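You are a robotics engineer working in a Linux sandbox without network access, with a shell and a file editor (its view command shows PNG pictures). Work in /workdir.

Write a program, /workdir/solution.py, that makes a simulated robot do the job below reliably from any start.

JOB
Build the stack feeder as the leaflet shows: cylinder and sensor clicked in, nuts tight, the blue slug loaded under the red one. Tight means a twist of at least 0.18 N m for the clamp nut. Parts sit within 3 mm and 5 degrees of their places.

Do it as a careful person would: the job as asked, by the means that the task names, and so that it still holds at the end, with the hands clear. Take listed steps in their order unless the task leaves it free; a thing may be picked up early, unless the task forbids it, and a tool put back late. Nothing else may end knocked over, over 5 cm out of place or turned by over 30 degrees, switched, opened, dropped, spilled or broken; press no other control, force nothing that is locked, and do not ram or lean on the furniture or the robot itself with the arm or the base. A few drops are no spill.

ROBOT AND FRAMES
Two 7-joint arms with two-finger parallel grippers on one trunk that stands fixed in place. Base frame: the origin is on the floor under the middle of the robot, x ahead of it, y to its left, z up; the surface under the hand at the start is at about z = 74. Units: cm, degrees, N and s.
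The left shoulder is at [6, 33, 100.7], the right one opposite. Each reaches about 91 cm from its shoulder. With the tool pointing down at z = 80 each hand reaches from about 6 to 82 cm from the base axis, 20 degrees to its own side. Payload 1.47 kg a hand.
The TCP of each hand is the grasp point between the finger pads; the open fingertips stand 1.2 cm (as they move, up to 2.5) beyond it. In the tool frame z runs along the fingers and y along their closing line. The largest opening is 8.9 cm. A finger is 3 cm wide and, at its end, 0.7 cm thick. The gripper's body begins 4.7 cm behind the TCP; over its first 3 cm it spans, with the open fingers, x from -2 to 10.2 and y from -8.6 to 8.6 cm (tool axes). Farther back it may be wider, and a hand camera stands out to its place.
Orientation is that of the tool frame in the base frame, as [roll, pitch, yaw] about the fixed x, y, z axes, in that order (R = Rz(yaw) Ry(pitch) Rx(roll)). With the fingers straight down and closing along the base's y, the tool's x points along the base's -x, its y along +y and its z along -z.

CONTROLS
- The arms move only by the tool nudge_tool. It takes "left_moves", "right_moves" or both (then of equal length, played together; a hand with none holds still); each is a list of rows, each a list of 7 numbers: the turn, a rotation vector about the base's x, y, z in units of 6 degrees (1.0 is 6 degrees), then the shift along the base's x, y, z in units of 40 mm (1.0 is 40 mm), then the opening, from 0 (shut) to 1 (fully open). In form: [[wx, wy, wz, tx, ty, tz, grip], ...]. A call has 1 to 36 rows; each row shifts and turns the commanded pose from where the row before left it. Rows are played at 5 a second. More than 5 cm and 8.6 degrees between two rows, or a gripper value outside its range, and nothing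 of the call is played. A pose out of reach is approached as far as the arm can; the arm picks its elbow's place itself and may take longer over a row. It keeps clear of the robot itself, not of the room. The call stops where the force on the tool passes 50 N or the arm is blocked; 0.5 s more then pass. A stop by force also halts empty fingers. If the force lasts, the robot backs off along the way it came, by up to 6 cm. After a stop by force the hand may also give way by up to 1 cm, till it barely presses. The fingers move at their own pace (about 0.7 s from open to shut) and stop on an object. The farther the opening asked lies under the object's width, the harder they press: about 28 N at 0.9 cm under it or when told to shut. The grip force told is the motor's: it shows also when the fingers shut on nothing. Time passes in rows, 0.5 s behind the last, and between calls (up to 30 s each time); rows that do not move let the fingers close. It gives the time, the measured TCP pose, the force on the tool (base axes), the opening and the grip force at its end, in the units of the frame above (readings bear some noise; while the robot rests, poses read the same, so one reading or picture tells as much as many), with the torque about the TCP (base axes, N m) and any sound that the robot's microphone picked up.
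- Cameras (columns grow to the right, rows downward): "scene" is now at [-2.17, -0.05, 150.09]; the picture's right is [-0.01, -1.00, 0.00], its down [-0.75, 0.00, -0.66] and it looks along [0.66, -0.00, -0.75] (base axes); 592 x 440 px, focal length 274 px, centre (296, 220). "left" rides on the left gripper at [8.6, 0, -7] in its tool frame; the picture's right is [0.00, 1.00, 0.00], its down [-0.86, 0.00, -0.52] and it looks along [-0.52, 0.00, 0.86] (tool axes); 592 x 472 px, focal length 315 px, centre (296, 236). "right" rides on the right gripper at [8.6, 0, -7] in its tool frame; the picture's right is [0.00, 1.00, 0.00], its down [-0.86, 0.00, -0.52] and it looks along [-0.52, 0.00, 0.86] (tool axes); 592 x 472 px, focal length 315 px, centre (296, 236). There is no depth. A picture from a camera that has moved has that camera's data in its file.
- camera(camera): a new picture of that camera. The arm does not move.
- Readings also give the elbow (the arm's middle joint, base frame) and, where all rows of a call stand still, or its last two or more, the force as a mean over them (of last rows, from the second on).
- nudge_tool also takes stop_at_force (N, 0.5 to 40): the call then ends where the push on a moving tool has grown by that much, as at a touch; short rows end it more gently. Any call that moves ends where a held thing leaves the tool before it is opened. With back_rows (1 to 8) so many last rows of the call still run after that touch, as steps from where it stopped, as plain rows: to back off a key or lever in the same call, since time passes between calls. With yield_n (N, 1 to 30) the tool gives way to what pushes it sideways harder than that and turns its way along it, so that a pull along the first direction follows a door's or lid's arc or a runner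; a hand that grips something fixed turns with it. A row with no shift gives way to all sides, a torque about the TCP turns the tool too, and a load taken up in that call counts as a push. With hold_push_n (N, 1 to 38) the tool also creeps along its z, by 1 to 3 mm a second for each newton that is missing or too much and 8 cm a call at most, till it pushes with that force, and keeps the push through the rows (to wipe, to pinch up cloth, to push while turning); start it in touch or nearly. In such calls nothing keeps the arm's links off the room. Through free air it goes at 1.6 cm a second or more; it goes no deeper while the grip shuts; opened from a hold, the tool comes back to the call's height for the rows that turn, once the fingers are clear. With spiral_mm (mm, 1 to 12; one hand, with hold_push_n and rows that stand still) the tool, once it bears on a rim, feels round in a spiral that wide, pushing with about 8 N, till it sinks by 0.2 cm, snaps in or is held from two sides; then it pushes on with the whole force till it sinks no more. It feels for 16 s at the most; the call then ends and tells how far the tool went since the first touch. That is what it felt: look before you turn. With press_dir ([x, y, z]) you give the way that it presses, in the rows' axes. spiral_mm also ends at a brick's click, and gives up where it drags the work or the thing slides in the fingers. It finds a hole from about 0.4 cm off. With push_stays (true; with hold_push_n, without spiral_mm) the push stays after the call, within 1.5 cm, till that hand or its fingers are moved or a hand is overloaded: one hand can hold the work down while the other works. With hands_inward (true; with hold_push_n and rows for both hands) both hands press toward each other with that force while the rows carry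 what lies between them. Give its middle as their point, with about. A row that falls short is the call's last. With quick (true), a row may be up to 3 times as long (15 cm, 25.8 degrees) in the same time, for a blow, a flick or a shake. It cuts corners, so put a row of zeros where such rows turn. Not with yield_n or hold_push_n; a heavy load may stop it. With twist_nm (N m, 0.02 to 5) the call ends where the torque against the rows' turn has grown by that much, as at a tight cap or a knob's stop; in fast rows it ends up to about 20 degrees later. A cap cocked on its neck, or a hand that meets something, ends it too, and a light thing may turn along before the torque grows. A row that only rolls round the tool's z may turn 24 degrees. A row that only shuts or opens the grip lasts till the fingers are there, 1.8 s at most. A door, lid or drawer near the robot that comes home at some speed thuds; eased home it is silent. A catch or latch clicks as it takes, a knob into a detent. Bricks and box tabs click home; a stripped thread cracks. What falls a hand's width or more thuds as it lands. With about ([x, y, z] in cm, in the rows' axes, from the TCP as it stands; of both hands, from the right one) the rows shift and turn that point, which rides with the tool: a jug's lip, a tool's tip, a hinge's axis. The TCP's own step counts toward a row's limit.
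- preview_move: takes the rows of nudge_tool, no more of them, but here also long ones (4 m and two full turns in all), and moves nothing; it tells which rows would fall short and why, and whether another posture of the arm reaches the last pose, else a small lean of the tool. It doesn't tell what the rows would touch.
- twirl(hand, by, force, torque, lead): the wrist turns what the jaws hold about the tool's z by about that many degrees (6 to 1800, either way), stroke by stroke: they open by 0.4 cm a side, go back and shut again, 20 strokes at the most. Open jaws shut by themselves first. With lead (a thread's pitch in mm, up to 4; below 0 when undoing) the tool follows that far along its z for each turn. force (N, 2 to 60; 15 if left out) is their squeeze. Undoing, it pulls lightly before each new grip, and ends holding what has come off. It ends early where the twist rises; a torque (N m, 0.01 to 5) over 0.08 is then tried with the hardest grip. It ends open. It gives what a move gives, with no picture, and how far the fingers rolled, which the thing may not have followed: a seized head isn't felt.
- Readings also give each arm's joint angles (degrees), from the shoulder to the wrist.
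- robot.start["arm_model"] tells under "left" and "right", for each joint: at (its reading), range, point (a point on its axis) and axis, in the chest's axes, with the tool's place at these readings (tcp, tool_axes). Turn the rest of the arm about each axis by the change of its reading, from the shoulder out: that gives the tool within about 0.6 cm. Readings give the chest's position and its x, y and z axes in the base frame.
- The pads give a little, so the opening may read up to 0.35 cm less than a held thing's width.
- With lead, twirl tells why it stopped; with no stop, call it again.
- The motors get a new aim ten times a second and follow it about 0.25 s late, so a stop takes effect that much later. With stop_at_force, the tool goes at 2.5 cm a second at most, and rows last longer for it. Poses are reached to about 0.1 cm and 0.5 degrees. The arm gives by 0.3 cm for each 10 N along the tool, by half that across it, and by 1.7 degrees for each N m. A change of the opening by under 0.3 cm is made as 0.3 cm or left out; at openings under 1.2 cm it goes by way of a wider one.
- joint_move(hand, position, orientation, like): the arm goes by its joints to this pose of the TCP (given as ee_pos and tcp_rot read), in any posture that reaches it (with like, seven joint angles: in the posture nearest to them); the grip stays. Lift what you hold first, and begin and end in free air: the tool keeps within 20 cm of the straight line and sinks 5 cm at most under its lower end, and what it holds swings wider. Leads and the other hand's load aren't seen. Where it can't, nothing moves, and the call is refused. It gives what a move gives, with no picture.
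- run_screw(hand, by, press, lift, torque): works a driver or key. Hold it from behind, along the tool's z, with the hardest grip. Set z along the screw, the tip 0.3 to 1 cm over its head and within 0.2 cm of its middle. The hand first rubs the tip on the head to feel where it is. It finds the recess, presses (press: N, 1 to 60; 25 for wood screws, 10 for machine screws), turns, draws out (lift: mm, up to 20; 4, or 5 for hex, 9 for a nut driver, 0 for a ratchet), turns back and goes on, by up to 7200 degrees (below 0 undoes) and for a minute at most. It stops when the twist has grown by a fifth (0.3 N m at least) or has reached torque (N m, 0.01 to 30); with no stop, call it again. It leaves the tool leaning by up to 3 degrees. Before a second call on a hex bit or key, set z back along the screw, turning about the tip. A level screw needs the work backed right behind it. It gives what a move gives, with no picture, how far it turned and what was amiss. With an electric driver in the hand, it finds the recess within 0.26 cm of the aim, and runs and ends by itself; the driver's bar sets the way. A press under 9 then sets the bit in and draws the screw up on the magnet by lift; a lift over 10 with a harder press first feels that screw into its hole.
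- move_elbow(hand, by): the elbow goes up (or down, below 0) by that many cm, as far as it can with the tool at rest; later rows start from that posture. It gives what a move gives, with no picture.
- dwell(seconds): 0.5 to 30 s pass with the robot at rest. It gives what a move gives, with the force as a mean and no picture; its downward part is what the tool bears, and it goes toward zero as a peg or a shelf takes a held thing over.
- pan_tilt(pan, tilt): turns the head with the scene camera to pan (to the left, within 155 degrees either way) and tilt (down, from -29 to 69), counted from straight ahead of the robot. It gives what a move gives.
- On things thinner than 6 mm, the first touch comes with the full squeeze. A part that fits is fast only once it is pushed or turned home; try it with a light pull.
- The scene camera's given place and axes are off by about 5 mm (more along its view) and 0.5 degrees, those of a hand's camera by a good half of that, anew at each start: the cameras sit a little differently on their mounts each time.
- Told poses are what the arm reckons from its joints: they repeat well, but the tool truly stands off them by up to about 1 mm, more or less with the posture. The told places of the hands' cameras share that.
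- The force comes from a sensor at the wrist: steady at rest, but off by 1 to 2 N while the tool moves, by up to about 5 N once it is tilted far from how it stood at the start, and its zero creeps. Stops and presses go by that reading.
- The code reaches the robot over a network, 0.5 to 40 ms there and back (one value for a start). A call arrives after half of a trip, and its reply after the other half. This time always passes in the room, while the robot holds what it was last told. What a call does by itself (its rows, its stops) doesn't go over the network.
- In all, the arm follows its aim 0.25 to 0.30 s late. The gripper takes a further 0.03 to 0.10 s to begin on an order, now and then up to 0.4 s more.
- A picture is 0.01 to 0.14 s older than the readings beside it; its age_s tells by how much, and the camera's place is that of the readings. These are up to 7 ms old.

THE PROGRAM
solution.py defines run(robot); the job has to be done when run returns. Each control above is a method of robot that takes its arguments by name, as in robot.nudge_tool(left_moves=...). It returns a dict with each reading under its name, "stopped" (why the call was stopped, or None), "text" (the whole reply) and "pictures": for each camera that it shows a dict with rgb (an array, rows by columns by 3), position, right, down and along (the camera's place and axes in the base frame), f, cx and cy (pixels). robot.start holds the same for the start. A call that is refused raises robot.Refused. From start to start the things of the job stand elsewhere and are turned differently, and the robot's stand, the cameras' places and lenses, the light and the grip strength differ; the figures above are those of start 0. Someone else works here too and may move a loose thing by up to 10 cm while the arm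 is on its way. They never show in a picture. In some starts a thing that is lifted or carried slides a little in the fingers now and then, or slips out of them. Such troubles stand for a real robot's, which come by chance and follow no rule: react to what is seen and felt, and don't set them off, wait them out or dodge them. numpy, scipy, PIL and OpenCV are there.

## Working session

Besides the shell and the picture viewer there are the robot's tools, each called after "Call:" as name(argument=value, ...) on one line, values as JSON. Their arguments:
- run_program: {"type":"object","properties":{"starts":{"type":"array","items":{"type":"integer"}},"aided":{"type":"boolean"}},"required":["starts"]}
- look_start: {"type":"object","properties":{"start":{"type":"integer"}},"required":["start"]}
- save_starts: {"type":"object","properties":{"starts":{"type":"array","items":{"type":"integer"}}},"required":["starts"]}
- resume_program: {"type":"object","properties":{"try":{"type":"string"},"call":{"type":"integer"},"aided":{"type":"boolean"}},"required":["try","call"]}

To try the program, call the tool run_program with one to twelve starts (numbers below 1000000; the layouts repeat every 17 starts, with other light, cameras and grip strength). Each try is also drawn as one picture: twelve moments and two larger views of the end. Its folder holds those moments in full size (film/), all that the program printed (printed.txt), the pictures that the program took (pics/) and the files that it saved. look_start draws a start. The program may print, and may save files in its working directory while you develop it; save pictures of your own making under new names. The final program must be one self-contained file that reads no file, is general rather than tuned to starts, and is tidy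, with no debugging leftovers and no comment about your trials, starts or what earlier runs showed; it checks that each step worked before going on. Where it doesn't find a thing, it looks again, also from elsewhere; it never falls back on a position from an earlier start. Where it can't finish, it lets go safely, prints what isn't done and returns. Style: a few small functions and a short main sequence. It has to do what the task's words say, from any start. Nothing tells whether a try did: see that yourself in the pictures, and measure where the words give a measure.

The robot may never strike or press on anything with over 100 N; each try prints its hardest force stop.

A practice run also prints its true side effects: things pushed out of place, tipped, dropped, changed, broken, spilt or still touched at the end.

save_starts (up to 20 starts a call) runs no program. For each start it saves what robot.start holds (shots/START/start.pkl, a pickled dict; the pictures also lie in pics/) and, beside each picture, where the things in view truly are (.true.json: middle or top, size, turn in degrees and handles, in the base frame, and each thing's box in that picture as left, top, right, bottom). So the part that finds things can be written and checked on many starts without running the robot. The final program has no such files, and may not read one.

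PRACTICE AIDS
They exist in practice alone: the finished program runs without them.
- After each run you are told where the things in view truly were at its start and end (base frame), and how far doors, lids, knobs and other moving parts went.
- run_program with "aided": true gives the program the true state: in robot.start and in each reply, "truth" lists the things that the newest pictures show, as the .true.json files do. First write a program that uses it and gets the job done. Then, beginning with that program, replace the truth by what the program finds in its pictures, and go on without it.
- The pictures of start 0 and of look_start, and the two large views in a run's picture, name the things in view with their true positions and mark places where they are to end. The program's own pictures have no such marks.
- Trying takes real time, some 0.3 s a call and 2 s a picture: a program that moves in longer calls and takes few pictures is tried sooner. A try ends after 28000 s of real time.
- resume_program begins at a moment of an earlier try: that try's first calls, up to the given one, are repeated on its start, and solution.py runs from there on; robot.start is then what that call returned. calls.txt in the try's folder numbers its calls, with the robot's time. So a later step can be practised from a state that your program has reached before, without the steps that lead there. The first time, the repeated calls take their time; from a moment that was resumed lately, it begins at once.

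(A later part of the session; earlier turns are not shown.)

```bash
cd /workdir && ls && wc -l src/*.py && cat src/a_head.py src/d_arm.py
```

```text
cal.pkl
cam0.json
crop.py
dev.py
ed.py
geo.py
lib0.py
m_fing.py
m_parts.py
m_plate.py
measure.py
old_f_steps.txt
pics
plan.txt
plate.json
rect.py
runs
shots
show.sh
solution.py
src
start0
t_bev.py
t_c.py
t_cal.py
t_col.py
t_hold.py
t_hv.py
t_hv2.py
t_leaf.py
t_lean.py
t_m.py
t_plan.py
t_rec.py
t_s2.py
t_scene.py
t_slide.py
t_x.py
up.py
v
x_collect.py
x_dev.py
x_r.py
x_t.py
   50 src/a_head.py
  217 src/b_shapes.py
  179 src/c_vision.py
  134 src/d_arm.py
  157 src/e_plan.py
  190 src/f_look.py
  231 src/g_handle.py
 1158 total
"""Builds the stack feeder of the leaflet.

Each part is found in the pictures, measured by fitting its edge model, regrasped on the table
if it lies the wrong way or out of reach, lined up over its place by the hand camera and put in
by feel. Lengths are in cm, angles in degrees, poses are 4 x 4 matrices in the base frame.
"""
from collections import namedtuple
from contextlib import suppress
from copy import copy
from dataclasses import dataclass
from functools import cache, cached_property
from itertools import product

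import cv2
import numpy as np
from numpy.linalg import inv, norm
from scipy.spatial.transform import Rotation


class Trouble(Exception):
    """A step did not work out and has to be tried afresh."""


# ---------------------------------------------------------------- poses

def pose(shift=(0, 0, 0), turn=(0, 0, 0)):
    T = np.eye(4)
    T[:3, :3] = cv2.Rodrigues(np.radians(np.array(turn, float)))[0]
    T[:3, 3] = shift
    return T


def spin(angle):
    return pose(turn=(0, 0, angle))


def raised(T, height):
    return pose((0, 0, height)) @ T


def apply(T, points):
    return np.asarray(points) @ T[:3, :3].T + T[:3, 3]


def turn_between(A, B):
    return Rotation.from_matrix(B[:3, :3] @ A[:3, :3].T).as_rotvec(degrees=True)


DOWN = pose(turn=(0, 180, 0))
TABLE = 74


# ---------------------------------------------------------------- arms

OPEN = 8.9
REACH = 64.7        # greatest distance from the shoulder to the wrist
WRIST = 24.7, 7.6   # the wrist lies so far behind the TCP and so far beside the tool's axis
ELBOW_UP = [-29, -25, 0, 135, 0, 70, -90]


def lean_of(T):
    """The rotation vector that tips a hand that points down into the direction of T."""
    axis = np.cross((0, 0, -1), T[:3, 2])
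    return axis / max(norm(axis), 1e-9) * np.degrees(np.arccos(np.clip(-T[2, 2], -1, 1)))


class Arm:
    def __init__(self, robot, side):
        self.robot, self.side = robot, side
        self.sign = 1 if side == "left" else -1
        self.shoulder = np.add(robot.start["arm_model"][side]["point"][0], robot.start["chest position"])
        self.home = 33, 48 * self.sign, 103
        self.camera_fix = np.eye(4)
        self.opening = OPEN
        self.parked = False
        self.heard = ""
        self.read(robot.start)

    def read(self, reply):
        self.tool = pose(reply[self.side + "_ee_pos"])
        self.tool[:3, :3] = Rotation.from_euler("xyz", reply[self.side + "_tcp_rot"], degrees=True).as_matrix()
        self.width = reply[self.side + "_gripper_width"]
        self.heard += str(reply.get("heard", ""))
        return reply

    def stretch(self, T):
        """The distance from shoulder to wrist that tool poses need."""
        z = T[..., :3, 2]
        v = T[..., :3, 3] - WRIST[0] * z - self.shoulder
        along = (v * z).sum(-1)
        return np.hypot(along, norm(np.cross(v, z), axis=-1) - WRIST[1])

    def bearing(self, point):
        return np.degrees(np.arctan2(point[..., 1] - self.shoulder[1], point[..., 0] - self.shoulder[0]))

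    def winding(self, T):
        """How far the wrist is wound up, 0 to 360; at both ends the camera is on the shoulder's side."""
        x, z = T[..., :3, 0], T[..., :3, 2]
        level = x[..., :2] + z[..., :2] * (x[..., 2] / (1 - z[..., 2] + 1e-9))[..., None]
        yaw = np.degrees(np.arctan2(-level[..., 1], -level[..., 0]))
        return self.sign * (yaw - self.bearing(T[..., :3, 3])) % 360

    def strain(self, T, lean):
        """The cost of tool poses that lean by so much; inf where the arm cannot take them."""
        stretch, wound = self.stretch(T), np.abs(self.winding(T) - 180)
        bearing = np.radians(self.bearing(T[..., :3, 3]))
        outward = T[..., 0, 2] * np.cos(bearing) + T[..., 1, 2] * np.sin(bearing)
        able = (stretch <= REACH) & (wound < 165 - 0.7 * lean) & (outward < 0.55)
        return np.where(able, lean / 25 + (wound / 165) ** 8 + (stretch / REACH) ** 8 / 2, np.inf)

    def posed(self, point, winding, lean=(0, 0, 0)):
        point = np.array(point, float)
        return pose(point, lean) @ spin(self.bearing(point) + self.sign * winding) @ DOWN

    def within_reach(self, T, margin=0):
        """T, leaning outward about the TCP as little as the arm's length allows."""
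        bearing = np.radians(self.bearing(T[:3, 3]))
        step = pose(turn=(0.25 * np.sin(bearing), -0.25 * np.cos(bearing), 0))[:3, :3]
        T = T.copy()
        for _ in range(160):
            if self.stretch(T) <= REACH - margin:
                break
            T[:3, :3] = step @ T[:3, :3]
        return T

    def path(self, A, B, step=3.5):
        """Poses along the straight line from A to B that do not wind the wrist past its ends."""
        ends = np.array([[*T[:3, 3], self.winding(T), *lean_of(T)] for T in (A, B)])
        count = int(norm(B[:3, 3] - A[:3, 3]) / step) + 1
        while True:
            between = np.linspace(*ends, count + 1)[1:]
            poses = [self.within_reach(self.posed(v[:3], v[3], v[4:])) for v in between]
            widest = max(norm(turn_between(*pair)) for pair in zip([A] + poses, poses))
            if widest < 8 or count > 200:
                return poses
            count = int(count * widest / 7.5) + 1

    def play(self, poses, **options):
        """Takes the tool through the poses in as few calls as possible and returns the last reply."""
        self.parked = False
        grip = float(np.clip(self.opening / OPEN, 0, 1))
        rows = [[*(turn_between(A, B) / 6).tolist(), *((B[:3, 3] - A[:3, 3]) / 4).tolist(), grip]
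                for A, B in zip([self.tool] + poses, poses)]
        for first in range(0, len(rows), 36):
            reply = self.read(self.robot.nudge_tool(**{self.side + "_moves": rows[first:first + 36]}, **options))
            if reply["stopped"]:
                break
        return reply

    def go(self, *targets, step=3):
        poses = [self.tool]
        for T in targets:
            poses += self.path(poses[-1], T, step)
        stopped = self.play(poses[1:])["stopped"]
        if not stopped and norm(self.tool[:3, 3] - targets[-1][:3, 3]) > 0.2:
            stopped = self.touches(targets[-1], 8, 0.5)
        if stopped or norm(self.tool[:3, 3] - targets[-1][:3, 3]) > 0.6:
            raise Trouble(f"the {self.side} hand did not get to its aim")

    def touches(self, target, force=4, step=0.12):
        """Goes slowly to the target, and tells whether a touch stopped it."""
        return bool(self.play(self.path(self.tool, target, step), stop_at_force=force)["stopped"])

    def ease(self, target):
        if self.touches(target, 8, 0.5):
            raise Trouble(f"the {self.side} hand met something")

    def press(self, force, **options):
        return self.play([self.tool] * 8, hold_push_n=force, press_dir=[0, 0, -1], **options)

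    def grip(self, opening):
        self.opening = opening
        self.play([self.tool])

    def park(self):
        angles = Rotation.from_matrix(self.posed(self.home, 90)[:3, :3]).as_euler("xyz", degrees=True).tolist()
        self.read(self.robot.joint_move(hand=self.side, position=list(self.home), orientation=angles, like=ELBOW_UP))
        self.parked = True

    def look(self):
        self.read(self.robot.dwell(seconds=0.5))
        picture = Picture(self.robot.camera(camera=self.side)["pictures"][self.side], self.camera_fix)
        picture.screens = [(hand_shape(round(self.width, 1)), self.tool)]
        return picture
```

```bash
cd /workdir && cat src/g_handle.py
```

```text
# ---------------------------------------------------------------- handling

def backed(T, distance):
    return T @ pose((0, 0, -distance))


class Hold:
    """A part in the fingers of an arm."""

    def __init__(self, arm, part, grasp):
        self.arm, self.part, self.grasp = arm, part, grasp
        self.offset = inv(grasp.tool)

    @property
    def pose(self):
        return self.arm.tool @ self.offset

    @property
    def firm(self):
        return self.arm.opening == 0 and -0.5 < self.arm.width - self.grasp.width < 0.3

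    def tool_for(self, T):
        return T @ inv(self.offset)

    def height_over(self, T):
        return self.pose[2, 3] - T[2, 3]

    def measure(self):
        """Looks whether the part has slid in the fingers, and returns the picture."""
        picture = self.arm.look()
        if not self.firm:
            raise Trouble("it has slipped out of the fingers")
        pivot = self.arm.tool @ pose(apply(self.offset, self.grasp.middle))
        found = fit(self.part.shape, self.pose, [picture], STEADY, (10, 6, 4, 2.5, 2), pivot)
        steady = found  #D
        best = found.support + 0.08
        for x, z, pitch in product((-0.5, 0, 0.5), (-0.5, 0, 0.5, 1, 1.5), (-24, -12, 0, 12, 24)):
            T = pivot @ pose((x, 0, z), (0, pitch, 0)) @ inv(pivot) @ self.pose
            slid = fit(self.part.shape, T, [picture], SLID, (10, 6, 4, 2.5, 2), pivot)
            sideways = norm((slid.pose @ inv(self.pose) @ pivot - pivot)[:2, 3])
            if slid.support - 0.15 * sideways > best:
                found, best = slid, slid.support - 0.15 * sideways
        for one in (steady, found)[:1 + (found is not steady)]:  #D
            change = inv(pivot) @ one.pose @ inv(self.pose) @ pivot  #D
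            print("  in hand" if one is steady else " SLID", change[:3, 3], turn_between(np.eye(4), change).round(1), round(one.support, 2), end="")  #D
        keep(self, picture)  #D
        self.offset = inv(self.arm.tool) @ found.pose
        print("", truth_of(self.part, self.pose))  #D
        debug(picture, [(self.part.shape, self.pose)])  #D
        picture.screens.append((self.part.shape, self.pose))
        return picture

    def release(self):
        self.arm.grip(self.grasp.width + GAP)
        self.arm.play(self.arm.path(self.arm.tool, backed(self.arm.tool, 3.5), 0.7))


def pick(bench, hold, start):
    arm, part = hold.arm, hold.part
    bench.withdraw(*(other for other in bench.arms if other is not arm))
    arm.opening = hold.grasp.width + GAP
    travel(arm, backed(hold.tool_for(start), 4), bench.around.including(part.shape, start))
    picture = arm.look()
    found = fit(part.shape, start, [picture], (0.2, 0.2, 0.001, 0.01, 0.01, 2))
    print("  before grasp", (found.pose - start)[:3, 3], turn_between(start, found.pose).round(1), round(found.support, 2), truth_of(part, found.pose))  #D
    debug(picture, [(part.shape, found.pose)])  #D
    if found.support < 0.42:
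        raise Trouble("it has been moved")
    target = hold.tool_for(found.pose)
    arm.go(backed(target, 3))
    if arm.touches(target, 5, 0.3):
        raise Trouble("the fingers met something")
    arm.grip(0)
    hold.offset = pose((inv(arm.tool) @ target)[:3, 3] * (1, 0, 1)) @ hold.offset
    print("  gripped", arm.width, (inv(arm.tool) @ target)[:3, 3], turn_between(arm.tool, target).round(1))  #D
    if not hold.firm:
        raise Trouble("the fingers missed it")


def carry(bench, hold, target):
    hold.arm.go(raised(hold.arm.tool, 2), step=0.7)
    travel(hold.arm, hold.tool_for(target), bench.around, apply(hold.offset, hold.part.shape.points[::5]))


def set_down(bench, hold, target):
    carry(bench, hold, raised(target, 1.8))
    hold.measure()
    hold.arm.ease(hold.tool_for(raised(target, 0.8)))
    hold.arm.touches(hold.tool_for(raised(target, -1)), 2.5, 0.08)
    print("  set down", (hold.pose - target)[:3, 3])  #D


def line_up(bench, hold, target):
    """Brings the part over its place, as the hand's camera sees both, and returns that place."""
    part = hold.part
    shape, base = bench.things[part.base]
    seat = inv(base) @ target
    carry(bench, hold, raised(target, part.entry + 1.2))
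    for _ in range(4):
        picture = hold.measure()
        picture.screens += [thing for name, thing in bench.things.items() if name != part.base]
        found = fit(shape, base, [picture], BUILT_IN, pivot=pose(target[:3, 3]))
        debug(picture, [(shape, found.pose)], "b")  #D
        target = (found.pose if found.support > 0.45 else base) @ seat
        miss = (target - hold.pose)[:3, 3]
        print("  base", (target - base @ seat)[:3, 3], turn_between(base, found.pose).round(2), round(found.support, 2), "miss", miss, turn_between(hold.pose, target).round(1))  #D
        if norm(miss[:2]) < 0.12 and norm(turn_between(hold.pose, target)) < 1 and -miss[2] < part.entry + 0.8:
            break
        hold.arm.ease(hold.tool_for(raised(target, part.entry + 0.5)))
    return target


def insert(bench, hold, target):
    """Lowers the part into its place, feeling for the way in where it bears on a rim."""
    part, arm = hold.part, hold.arm
    arm.heard = ""
    for reach in (2, 3, 4):
        target = line_up(bench, hold, target)
        arm.touches(hold.tool_for(raised(target, -part.overtravel)))
        print("  lowered", (hold.pose - target)[:3, 3])  #D
        if hold.firm and (part.push or hold.height_over(target) > part.thread + 0.22):
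            arm.press(part.push or 8, spiral_mm=reach)
            print("  pressed", (hold.pose - target)[:3, 3])  #D
        if not hold.firm:
            raise Trouble("it has slipped out of the fingers")
        if "snap" in arm.heard or hold.height_over(target) < (0.1 if part.push else part.thread + 0.4):
            return
    raise Trouble("it does not go in")


def tighten(bench, nut):
    grip = bench.place_of(nut)[:3, 3] + (2.2 + finger_length(2.6)) * Z
    arm = bench.nearest_arm(grip)
    arm.opening = 2.6 + GAP
    target = arm.within_reach(arm.posed(grip, 180), margin=0.4)
    travel(arm, target, bench.around)
    try:
        for _ in range(8):
            reply = arm.read(arm.robot.twirl(hand=arm.side, by=1800, lead=1, torque=0.28))
            print("  twirled", arm.tool[:3, 3] - grip, lean_of(arm.tool))  #D
            if "torque asked for" in (reply["stopped"] or ""):
                return
            arm.go(target)
        raise Trouble("it does not get tight")
    finally:
        arm.go(backed(arm.tool, 3.5), step=0.7)


# ---------------------------------------------------------------- the job

def move_on(bench, part, setbacks, aside=False):
    """Takes the part one move nearer to its place, or to a free spot; tells whether it is there."""
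    start = find(bench, part, thorough=setbacks > 0)
    goals = [pose(spot) for spot in bench.around.free_spots(4)] if aside else [bench.place_of(part)]
    arm, grasp, target, final = plan(bench.arms, part, start, goals, bench.around, setbacks)
    print("plan", part.name, arm.side, final, grasp.width, "pick lean", lean_of(start @ grasp.tool).round(), arm.winding(start @ grasp.tool).round(), "place lean", lean_of(target @ grasp.tool).round(), arm.winding(target @ grasp.tool).round(), target[:3, 3].round(1), turn_between(np.eye(4), target).round())  #D
    hold = Hold(arm, part, grasp)
    try:
        pick(bench, hold, start)
        (insert if final and not aside else set_down)(bench, hold, target)
    except Trouble:
        if hold.firm:
            set_down(bench, hold, start)
        raise
    finally:
        if arm.opening == 0:
            bench.let_go_at.append(hold.pose[:3, 3])
            bench.around = bench.around.including(part.shape, hold.pose)
        hold.release()
    return final


def build_in(bench, part, setbacks):
    """Takes the part one move on, unless it is at its place already; there, fastens and checks it."""
    near = any(norm((spot - bench.place_of(part)[:3, 3])[:2]) < 8 for spot in bench.let_go_at)
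    there = setbacks and near and sits(bench, part, part.thread)
    if not there and not move_on(bench, part, setbacks):
        return False
    if part.thread:
        tighten(bench, part)
    if not sits(bench, part):
        raise Trouble("it does not sit in its place")
    if part.shape is not SLUG:
        bench.things[part.name] = part.shape, bench.place_of(part)
    return True


def make_room(bench, setbacks):
    """Sets the tall tube aside if it stands where the fingers have to turn the nuts."""
    studs = [bench.place_of(part)[:3, 3] for part in PARTS if part.shape is NUT]
    tube = next(part for part in PARTS if part.shape is TUBE)
    spots = sightings(tube, bench.scan(), bench.known)[:1]
    if any(norm((spot - stud)[:2]) < 10 for spot in spots for stud in studs):
        return move_on(bench, tube, setbacks, aside=True)
    return True


def persist(step, bench, *args):
    """Repeats the step, telling it of the setbacks in a row, until it reports that it is done."""
    setbacks = 0
    bench.let_go_at.clear()
    for _ in range(20):
        try:
            if step(bench, *args, setbacks):
                return
            setbacks = 0
        except Trouble as trouble:
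            print("TROUBLE", trouble, COUNT)  #D
            setbacks += 1
            if setbacks > 6:
                raise
    raise Trouble("it takes too many moves")


def run(robot):
    bench, remaining = Bench(robot), list(PARTS)
    try:
        persist(survey, bench)
        with suppress(Trouble):
            persist(make_room, bench)
        while remaining:
            print("=====", remaining[0].name, COUNT)  #D
            persist(build_in, bench, remaining[0])
            remaining.pop(0)
        print("The stack feeder is built.")
    except (Trouble, robot.Refused) as trouble:
        print(f"Not done: {', '.join(part.name for part in remaining)}. With the {remaining[0].name}: {trouble}.")
    with suppress(robot.Refused):
        bench.withdraw(*bench.arms)
```

```bash
cd /workdir && cat src/e_plan.py src/f_look.py
```

```text
# ---------------------------------------------------------------- the table top

CELL = 0.25
GROUND = grid((25, 110), (-65, 65), CELL, TABLE)
BODIES = {"tan": (0.3, 1.9, 2.2), "yellow": (0.3, 1.3, 1.6), "orange": (2.8, 3.4, 4.7), "green": (1.5, 9.5, 10),
          "red": (0.3, 2.2, 2.5), "blue": (0.3, 2.2, 2.5), "black": (1.9, 2.9, 3.5)}  # two heights in it, and its top
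DRAB = "black", "silver"


def disc(radius):
    return cv2.getStructuringElement(cv2.MORPH_ELLIPSE, (2 * round(radius / CELL) + 1,) * 2)


def widened(heights, margin):
    return cv2.dilate(heights, disc(margin))


def cells_of(points):
    cells = np.clip((points[..., :2] - GROUND[0, 0, :2]) / CELL + 0.5, 0, np.array(GROUND.shape[:2]) - 1).astype(int)
    return cells[..., 0], cells[..., 1]


def heights_of(things):
    heights = np.zeros(GROUND.shape[:2], "f4")
    for shape, T in things:
        area = tuple(slice(cells.min(), cells.max() + 1) for cells in cells_of(apply(T, shape.points)))
        share = shape.entry(apply(inv(T), T[:3, 3] + 1e4 * Z), apply(inv(T), GROUND[area].reshape(-1, 3)))
        heights[area] = np.maximum(heights[area], ((1 - share) * (T[2, 3] + 1e4 - TABLE)).reshape(heights[area].shape))
    return heights


def footprints(picture, colour, levels, known):
    """The cells above which the picture shows the colour at all these heights, apart from known things."""
    hit = np.all([picture.shows(colour, GROUND + level * Z) for level in levels], 0)
    screens = [thing for thing in picture.screens + known if thing[0] is not PLATE or colour in DRAB]
    hit[hit] = ~picture.hidden(GROUND[hit] + levels[0] * Z, screens, beyond=np.inf)
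    return hit


def bare_table(picture, level):
    """The cells that look bright, and about as bright as anything near them."""
    here = sample(picture.image.min(2), picture.project(GROUND + level * Z))
    near = cv2.morphologyEx(cv2.GaussianBlur(here, (0, 0), 1.5), cv2.MORPH_CLOSE, np.ones((41, 41)))
    return (here > 0.85 * near) & (near > 0.65)


def sightings(part, picture, known):
    """Places where the picture shows a patch of the part's colour; those of its size that stand alone come first."""
    level = 0.8 * part.shape.middle(part.resting(part.lies[0]))[2]
    area = 1.3 * np.prod(np.ptp(part.shape.points, axis=0)) ** (2 / 3) / CELL ** 2
    bare = bare_table(picture, level)
    patches = (footprints(picture, part.colour, [level], known) & ~bare).astype("u1")
    if part.colour in DRAB:
        patches = cv2.morphologyEx(patches, cv2.MORPH_OPEN, np.ones((4, 4)))
    count, labels = cv2.connectedComponents(cv2.morphologyEx(patches, cv2.MORPH_CLOSE, disc(0.75)))
    found = []
    for patch in ((labels == label).astype("u1") for label in range(1, count)):
        misfit = abs(np.log(patch.sum() / area))
        if misfit < 2:
            rim = widened(patch, 2.5) > widened(patch, 1.25)
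            found.append((misfit - 4 * min(bare[rim].mean(), 0.75), GROUND[patch > 0].mean(0)))
    return [spot for _, spot in sorted(found, key=lambda item: item[0]) if spot[0] < 92 and abs(spot[1]) < 58]


class Surroundings:
    """How high things stand on the table: those known by shape, and those that show in the pictures."""

    def __init__(self, known, pictures, without=()):
        seen = np.max([footprints(picture, colour, levels, known) * np.float32(top)
                       for picture in pictures for colour, (*levels, top) in BODIES.items()], 0)
        vacated, built = widened(heights_of(without), 1) > 0, heights_of(known)
        self.heights = np.where(built > 0, built, seen * ~vacated)
        self.free = (bare_table(pictures[0], 0.5) | vacated) & (self.heights == 0)
        self.layers = np.dstack([built] + [widened(self.heights, margin) for margin in (0.25, 0.75, 1.75)])

    def including(self, shape, T):
        more = copy(self)
        more.layers = np.maximum(self.layers, widened(heights_of([(shape, T)]), 1.75)[..., None] * (0, 0, 0, 1))
        return more

    def crowding(self, points):
        """The cost of each set of points standing where it does, by how near it comes to things."""
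        inside = (self.layers[cells_of(points)] + TABLE + 0.1 > points[..., 2:]).any(-2)
        return inside @ (1e4, 20, 3, 0.7)

    def shortfall(self, points):
        """How much higher the points have to be to pass over everything."""
        return (np.maximum(self.layers[..., -1][cells_of(points)], 2) + TABLE + 1.5 - points[..., 2]).max()

    def free_spots(self, radius):
        free = cv2.distanceTransform(self.free.astype("u1"), cv2.DIST_L2, 5) * CELL
        free[(np.abs(GROUND[..., 0] - 52) > 14) | (np.abs(GROUND[..., 1]) > 30)] = 0
        spots = []
        while free.max() > radius and len(spots) < 8:
            spots.append(GROUND.reshape(-1, 3)[free.argmax()])
            free[norm(GROUND - spots[-1], axis=2) < 7] = 0
        return spots


# ---------------------------------------------------------------- planning

Move = namedtuple("Move", "arm grasp target final")


def effort(arms, grasps, places, around, lean_limit=62, lift=2):
    """The cost of holding a part at each of the places, by each arm with each grasp."""
    tools = np.array(places)[:, None] @ np.array([grasp.tool for grasp in grasps])
    hands = np.array([hand_points(grasp.width + GAP) for grasp in grasps], "f4")
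    lean = np.degrees(np.arccos(np.clip(-tools[..., 2, 2], -1, 1)))
    costs = np.array([arm.strain(raised(tools, lift), lean) for arm in arms]) + np.where(lean > lean_limit, np.inf, 0)
    for place, usable in enumerate(np.isfinite(costs).any(0)):
        T = tools[place, usable].astype("f4")
        costs[:, place, usable] += around.crowding(hands[usable] @ T[:, :3, :3].transpose(0, 2, 1) + T[:, None, :3, 3])
    return np.hstack(costs + np.array([grasp.cost for grasp in grasps]) / 2)


def grasps_for(arms, part, start, around):
    """The part's grasps; where it lies hemmed in, also those that take it with the edge of the pads."""
    if effort(arms, part.grasps, [start], around).min() < 20:
        return part.grasps
    edgewise = [grasp._replace(tool=grasp.tool @ pose(X * shift), cost=grasp.cost + 4)
                for grasp in part.grasps for shift in (-1.1, 1.1)]
    costs = effort(arms, edgewise, [start], around).reshape(len(arms), -1).min(0)
    return part.grasps + [grasp for grasp, cost in zip(edgewise, costs) if cost < 100]


def plan(arms, part, start, goals, around, setbacks):
    """The next move on the cheapest way to one of the goals, which may lead by way of free spots on the table.

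    After repeated setbacks the costs are blurred, so that other moves get their chance.
    """
    def blurred(costs):
        return costs + max(setbacks - 1, 0) * np.random.default_rng(setbacks).random(costs.shape)

    targets = [goal @ spin(360 * k / part.symmetry) for goal in goals for k in range(part.symmetry)]
    finals, grasps = len(targets), grasps_for(arms, part, start, around)
    picking = blurred(effort(arms, grasps, [start], around)[0])
    placing = blurred(effort(arms, grasps, targets, around, 20, part.entry + 1))
    spots = around.free_spots(np.ptp(part.shape.points, axis=0).max() / 2 + 1)
    if spots and (picking + placing).min() > 4:
        lies = [part.resting(turn) for turn in (*part.lies, *part.tips_from)]
        stops = [pose(spot) @ spin(yaw) @ lie for spot in spots for yaw in range(0, 360, 30) for lie in lies]
        holding = blurred(effort(arms, grasps, stops, around))
        onward = np.full(holding.shape, np.inf)
        for _ in range(4):
            remaining = (holding + np.minimum(placing.min(0), onward.min(0))).min(1).reshape(-1, len(lies))
            remaining[:, len(part.lies):] = remaining[:, :1]
            onward = holding + 4 + remaining.reshape(-1, 1)
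        placing, targets = np.vstack([placing, onward]), targets + stops
    total = picking + placing
    if total.min() > 1e3:
        raise Trouble("no hand can get at it")
    target, choice = np.unravel_index(total.argmin(), total.shape)
    arm, grasp = divmod(choice, len(grasps))
    return Move(arms[arm], grasps[grasp], targets[target], target < finals)


# ---------------------------------------------------------------- looking

CAMERA = 8.65, 0, -7  # where a hand's camera sits


def travel(arm, target, around, load=np.empty((0, 3))):
    """Takes the hand, and the points of its load, over everything on the table to the target."""
    points = np.vstack([hand_points(round(arm.width, 1)), load])
    ends = arm.tool, target
    height = max(T[2, 3] + around.shortfall(apply(T, points)) for T in [arm.tool] + arm.path(*ends, 1))
    arm.go(*(raised(T, max(0, height - T[2, 3])) for T in ends))
    if height > target[2, 3] + 0.01:
        arm.ease(target)


def look_from(arm, T, around):
    T = arm.within_reach(T)
    arm.opening = OPEN
    travel(arm, raised(T, max(0, around.shortfall(apply(T, hand_points(OPEN))))), around)
    return arm.look()


def look_at(arm, point, winding, around, height=15):
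    return look_from(arm, arm.posed((*point[:2], TABLE + height), winding) @ pose((3, 0, 0)), around)


class Bench:
    """The robot, and what is known of the table: the plate, the leaflet and the parts that are built in."""

    def __init__(self, robot):
        self.robot = robot
        self.arms = [Arm(robot, "left"), Arm(robot, "right")]
        self.scene_fix = np.eye(4)
        self.things = {}
        self.around = None
        self.let_go_at = []

    @property
    def known(self):
        return list(self.things.values())

    def place_of(self, part):
        return self.things["plate"][1] @ pose(part.place)

    def nearest_arm(self, point):
        """The arm nearest to the point, with the other one out of its way."""
        near, far = sorted(self.arms, key=lambda arm: norm(point - arm.shoulder))
        self.withdraw(far)
        return near

    def withdraw(self, *arms):
        for arm in arms:
            if not arm.parked:
                if self.around:
                    with suppress(Trouble):
                        travel(arm, arm.posed(arm.home, np.clip(arm.winding(arm.tool), 45, 315)), self.around)
                arm.park()

    def overview(self):
        self.withdraw(*self.arms)
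        return Picture(self.robot.camera(camera="scene")["pictures"]["scene"], self.scene_fix)

    def scan(self):
        scene = self.overview()
        self.around = Surroundings(self.known, [scene])
        return scene

    def look_round(self, point):
        arm = self.nearest_arm(point)
        windings = sorted((45, 315), key=lambda winding: abs(winding - arm.winding(arm.tool)))
        return [look_at(arm, point, winding, self.around) for winding in windings]


def calibrate_hand(arm, plate):
    """Looks at the plate from all round, corrects the hand's camera by it and returns the pictures and the plate."""
    pictures = []
    for winding in (20, 120, 220, 320):
        T = arm.posed((*plate[:2, 3], TABLE + 19), winding) @ pose((3, 0, 0))
        T[0, 3] = min(T[0, 3], plate[0, 3])
        arm.go(arm.within_reach(T))
        pictures.append(arm.look())
    arm.park()
    fix, found = calibrate(pictures, best_fit(PLATE, [plate], pictures, 3, 0.2, 1).pose)
    print("calibrated", arm.side, fix[:3, 3], turn_between(np.eye(4), fix), found.pose[:3, 3], round(found.support, 2))  #D
    if found.support < 0.6:
        raise Trouble("the base plate is not found")
    arm.camera_fix = arm.camera_fix @ fix
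    for picture in pictures:
        picture.pose = picture.told @ arm.camera_fix
    return pictures, found.pose


def survey(bench, _setbacks):
    """Finds the plate and the leaflet, and corrects all cameras by the plate."""
    bench.robot.pan_tilt(pan=0, tilt=50)
    scene = bench.overview()
    facing = [spin(angle) for angle in range(-124, -55, 2)]
    plate = best_fit(PLATE, [pose((65, 0, TABLE + 1.2)) @ T for T in facing], [scene], 22, 0.6, 1).pose
    views = []
    for arm in bench.arms:
        pictures, plate = calibrate_hand(arm, plate)
        views += pictures
    plate = fit(PLATE, plate, views).pose
    scene.pose = pose(plate[:3, 3] - best_fit(PLATE, [plate], [scene], 4, 0.3, 1).pose[:3, 3]) @ scene.pose
    bench.scene_fix = inv(scene.told) @ scene.pose
    leaflet = best_fit(LEAFLET, [pose((80, 0, TABLE)) @ T for T in facing], [scene], 25, 0.6, 1).pose
    leaflet = best_fit(LEAFLET, [leaflet], [scene, *views], 3, 0.2, 1).pose
    bench.things = {"plate": (PLATE, plate), "leaflet": (LEAFLET, leaflet)}
    return True


def coloured(part, T, picture):
    """The share of the part at T that shows its colour."""
    middle = part.shape.middle()
    points = apply(T, middle + 0.7 * (part.shape.points - middle))
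    return picture.shows(part.colour, points[None])[0, ~picture.hidden(points)].mean()


def recognise(part, spot, pictures, thorough):
    """The pose of the part near the spot: on the table or, if thorough, also on top of other things."""
    lies = [spin(yaw) @ part.resting(turn) for turn in part.lies for yaw in range(0, 360, 8)]
    tries = [([0], 3, 0.2, LEVEL)] + thorough * [([0], 7, 0.25, LEVEL), ([0.7, 1.3, 2.1, 3.4, 4.8], 5, 0.25, TUMBLED)]
    for heights, radius, step, spread in tries:
        poses = [pose((*spot[:2], TABLE + height)) @ T for height in heights for T in lies]
        found = best_fit(part.shape, poses, pictures, radius, step, 16, spread)
        shares = [coloured(part, found.pose, picture) for picture in pictures]
        print("recognised", part.name, spot, found.pose[:3, 3], turn_between(np.eye(4), found.pose).round(), round(found.support, 2), np.round(shares, 2))  #D
        debug(pictures[-1], [(part.shape, found.pose)], "r")  #D
        if found.support > 0.5 and max(shares) > 0.25:
            return found.pose


def places_to_look(bench, part, scene, thorough):
    yield from bench.let_go_at[-1:]
    yield from sightings(part, scene, bench.known)[:2]
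    if thorough:
        yield bench.place_of(part)[:3, 3]
        yield from bench.let_go_at[-3:-1]
        for point in product((48, 68), (35, 12), (TABLE,)):
            for side in (1, -1):
                view = np.multiply(point, (1, side, 1))
                picture = look_at(bench.nearest_arm(view), view, 60, bench.around, 27)
                yield from sightings(part, picture, bench.known)[:1]


def find(bench, part, thorough):
    """The pose of the loose part; also maps its surroundings."""
    scene = bench.scan()
    for spot in places_to_look(bench, part, scene, thorough):
        pictures = bench.look_round(spot)
        for picture in pictures:
            picture.screens += [thing for thing in bench.known if thing[0] is part.shape]
        T = recognise(part, spot, pictures, thorough)
        if T is not None:
            bench.around = Surroundings(bench.known, [scene, *pictures], [(part.shape, T)])
            return T
    raise Trouble("it is nowhere to be seen")


def lies_in_tube(bench, slug):
    """Looks down the tube whether the slug is on top in it, and as deep as it should be."""
    mouth, red = bench.place_of(slug), slug.colour == "red"
    level = raised(mouth, 2.5 * red - slug.place[2])
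    arm = bench.nearest_arm(mouth[:3, 3])
    over = arm.posed(mouth[:3, 3] + 15 * Z, 180) @ pose(turn=(0, 14, 0)) @ pose(-np.array(CAMERA))
    picture = look_from(arm, over, bench.around)
    found = fit(SLUG, level, [picture], (0.1, 0.1, 2, 0.01, 0.01, 0.01))
    top = sample(picture.image, picture.project(apply(level, grid((-1, 1), (-1, 1), 0.25, 2.5))))
    redness = (top[..., 0] - top[..., 2]).mean()
    print("  in tube", (found.pose - level)[:3, 3], round(found.support, 2), top.mean((0, 1)))  #D
    debug(picture, [(SLUG, found.pose)], "c")  #D
    return found.support > 0.5 and (found.pose - level)[2, 3] < 1.2 and (redness > 0) == red


def sits(bench, part, proud=0):
    """Looks whether the part is in its place, or at most so far above it."""
    if part.shape is SLUG:
        return lies_in_tube(bench, part)
    pictures = bench.look_round(bench.place_of(part)[:3, 3])
    for picture in pictures:
        picture.screens += [thing for name, thing in bench.things.items() if name != "plate"]
    place = fit(*bench.things["plate"], pictures, BUILT_IN).pose @ pose(part.place)
    found = fit(part.shape, raised(place, proud / 2), pictures, PUT_IN)
    off = (found.pose - place)[:3, 3]
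    print("  sits", off, turn_between(place, found.pose).round(1), round(found.support, 2), np.round([coloured(part, found.pose, picture) for picture in pictures], 2))  #D
    debug(pictures[-1], [(part.shape, found.pose)], "c")  #D
    return (found.support > 0.45 and max(coloured(part, found.pose, picture) for picture in pictures) > 0.25
            and norm(off[:2]) < 0.27 and off[2] < 0.25 + proud and norm(turn_between(place, found.pose)) < 4.5)
```

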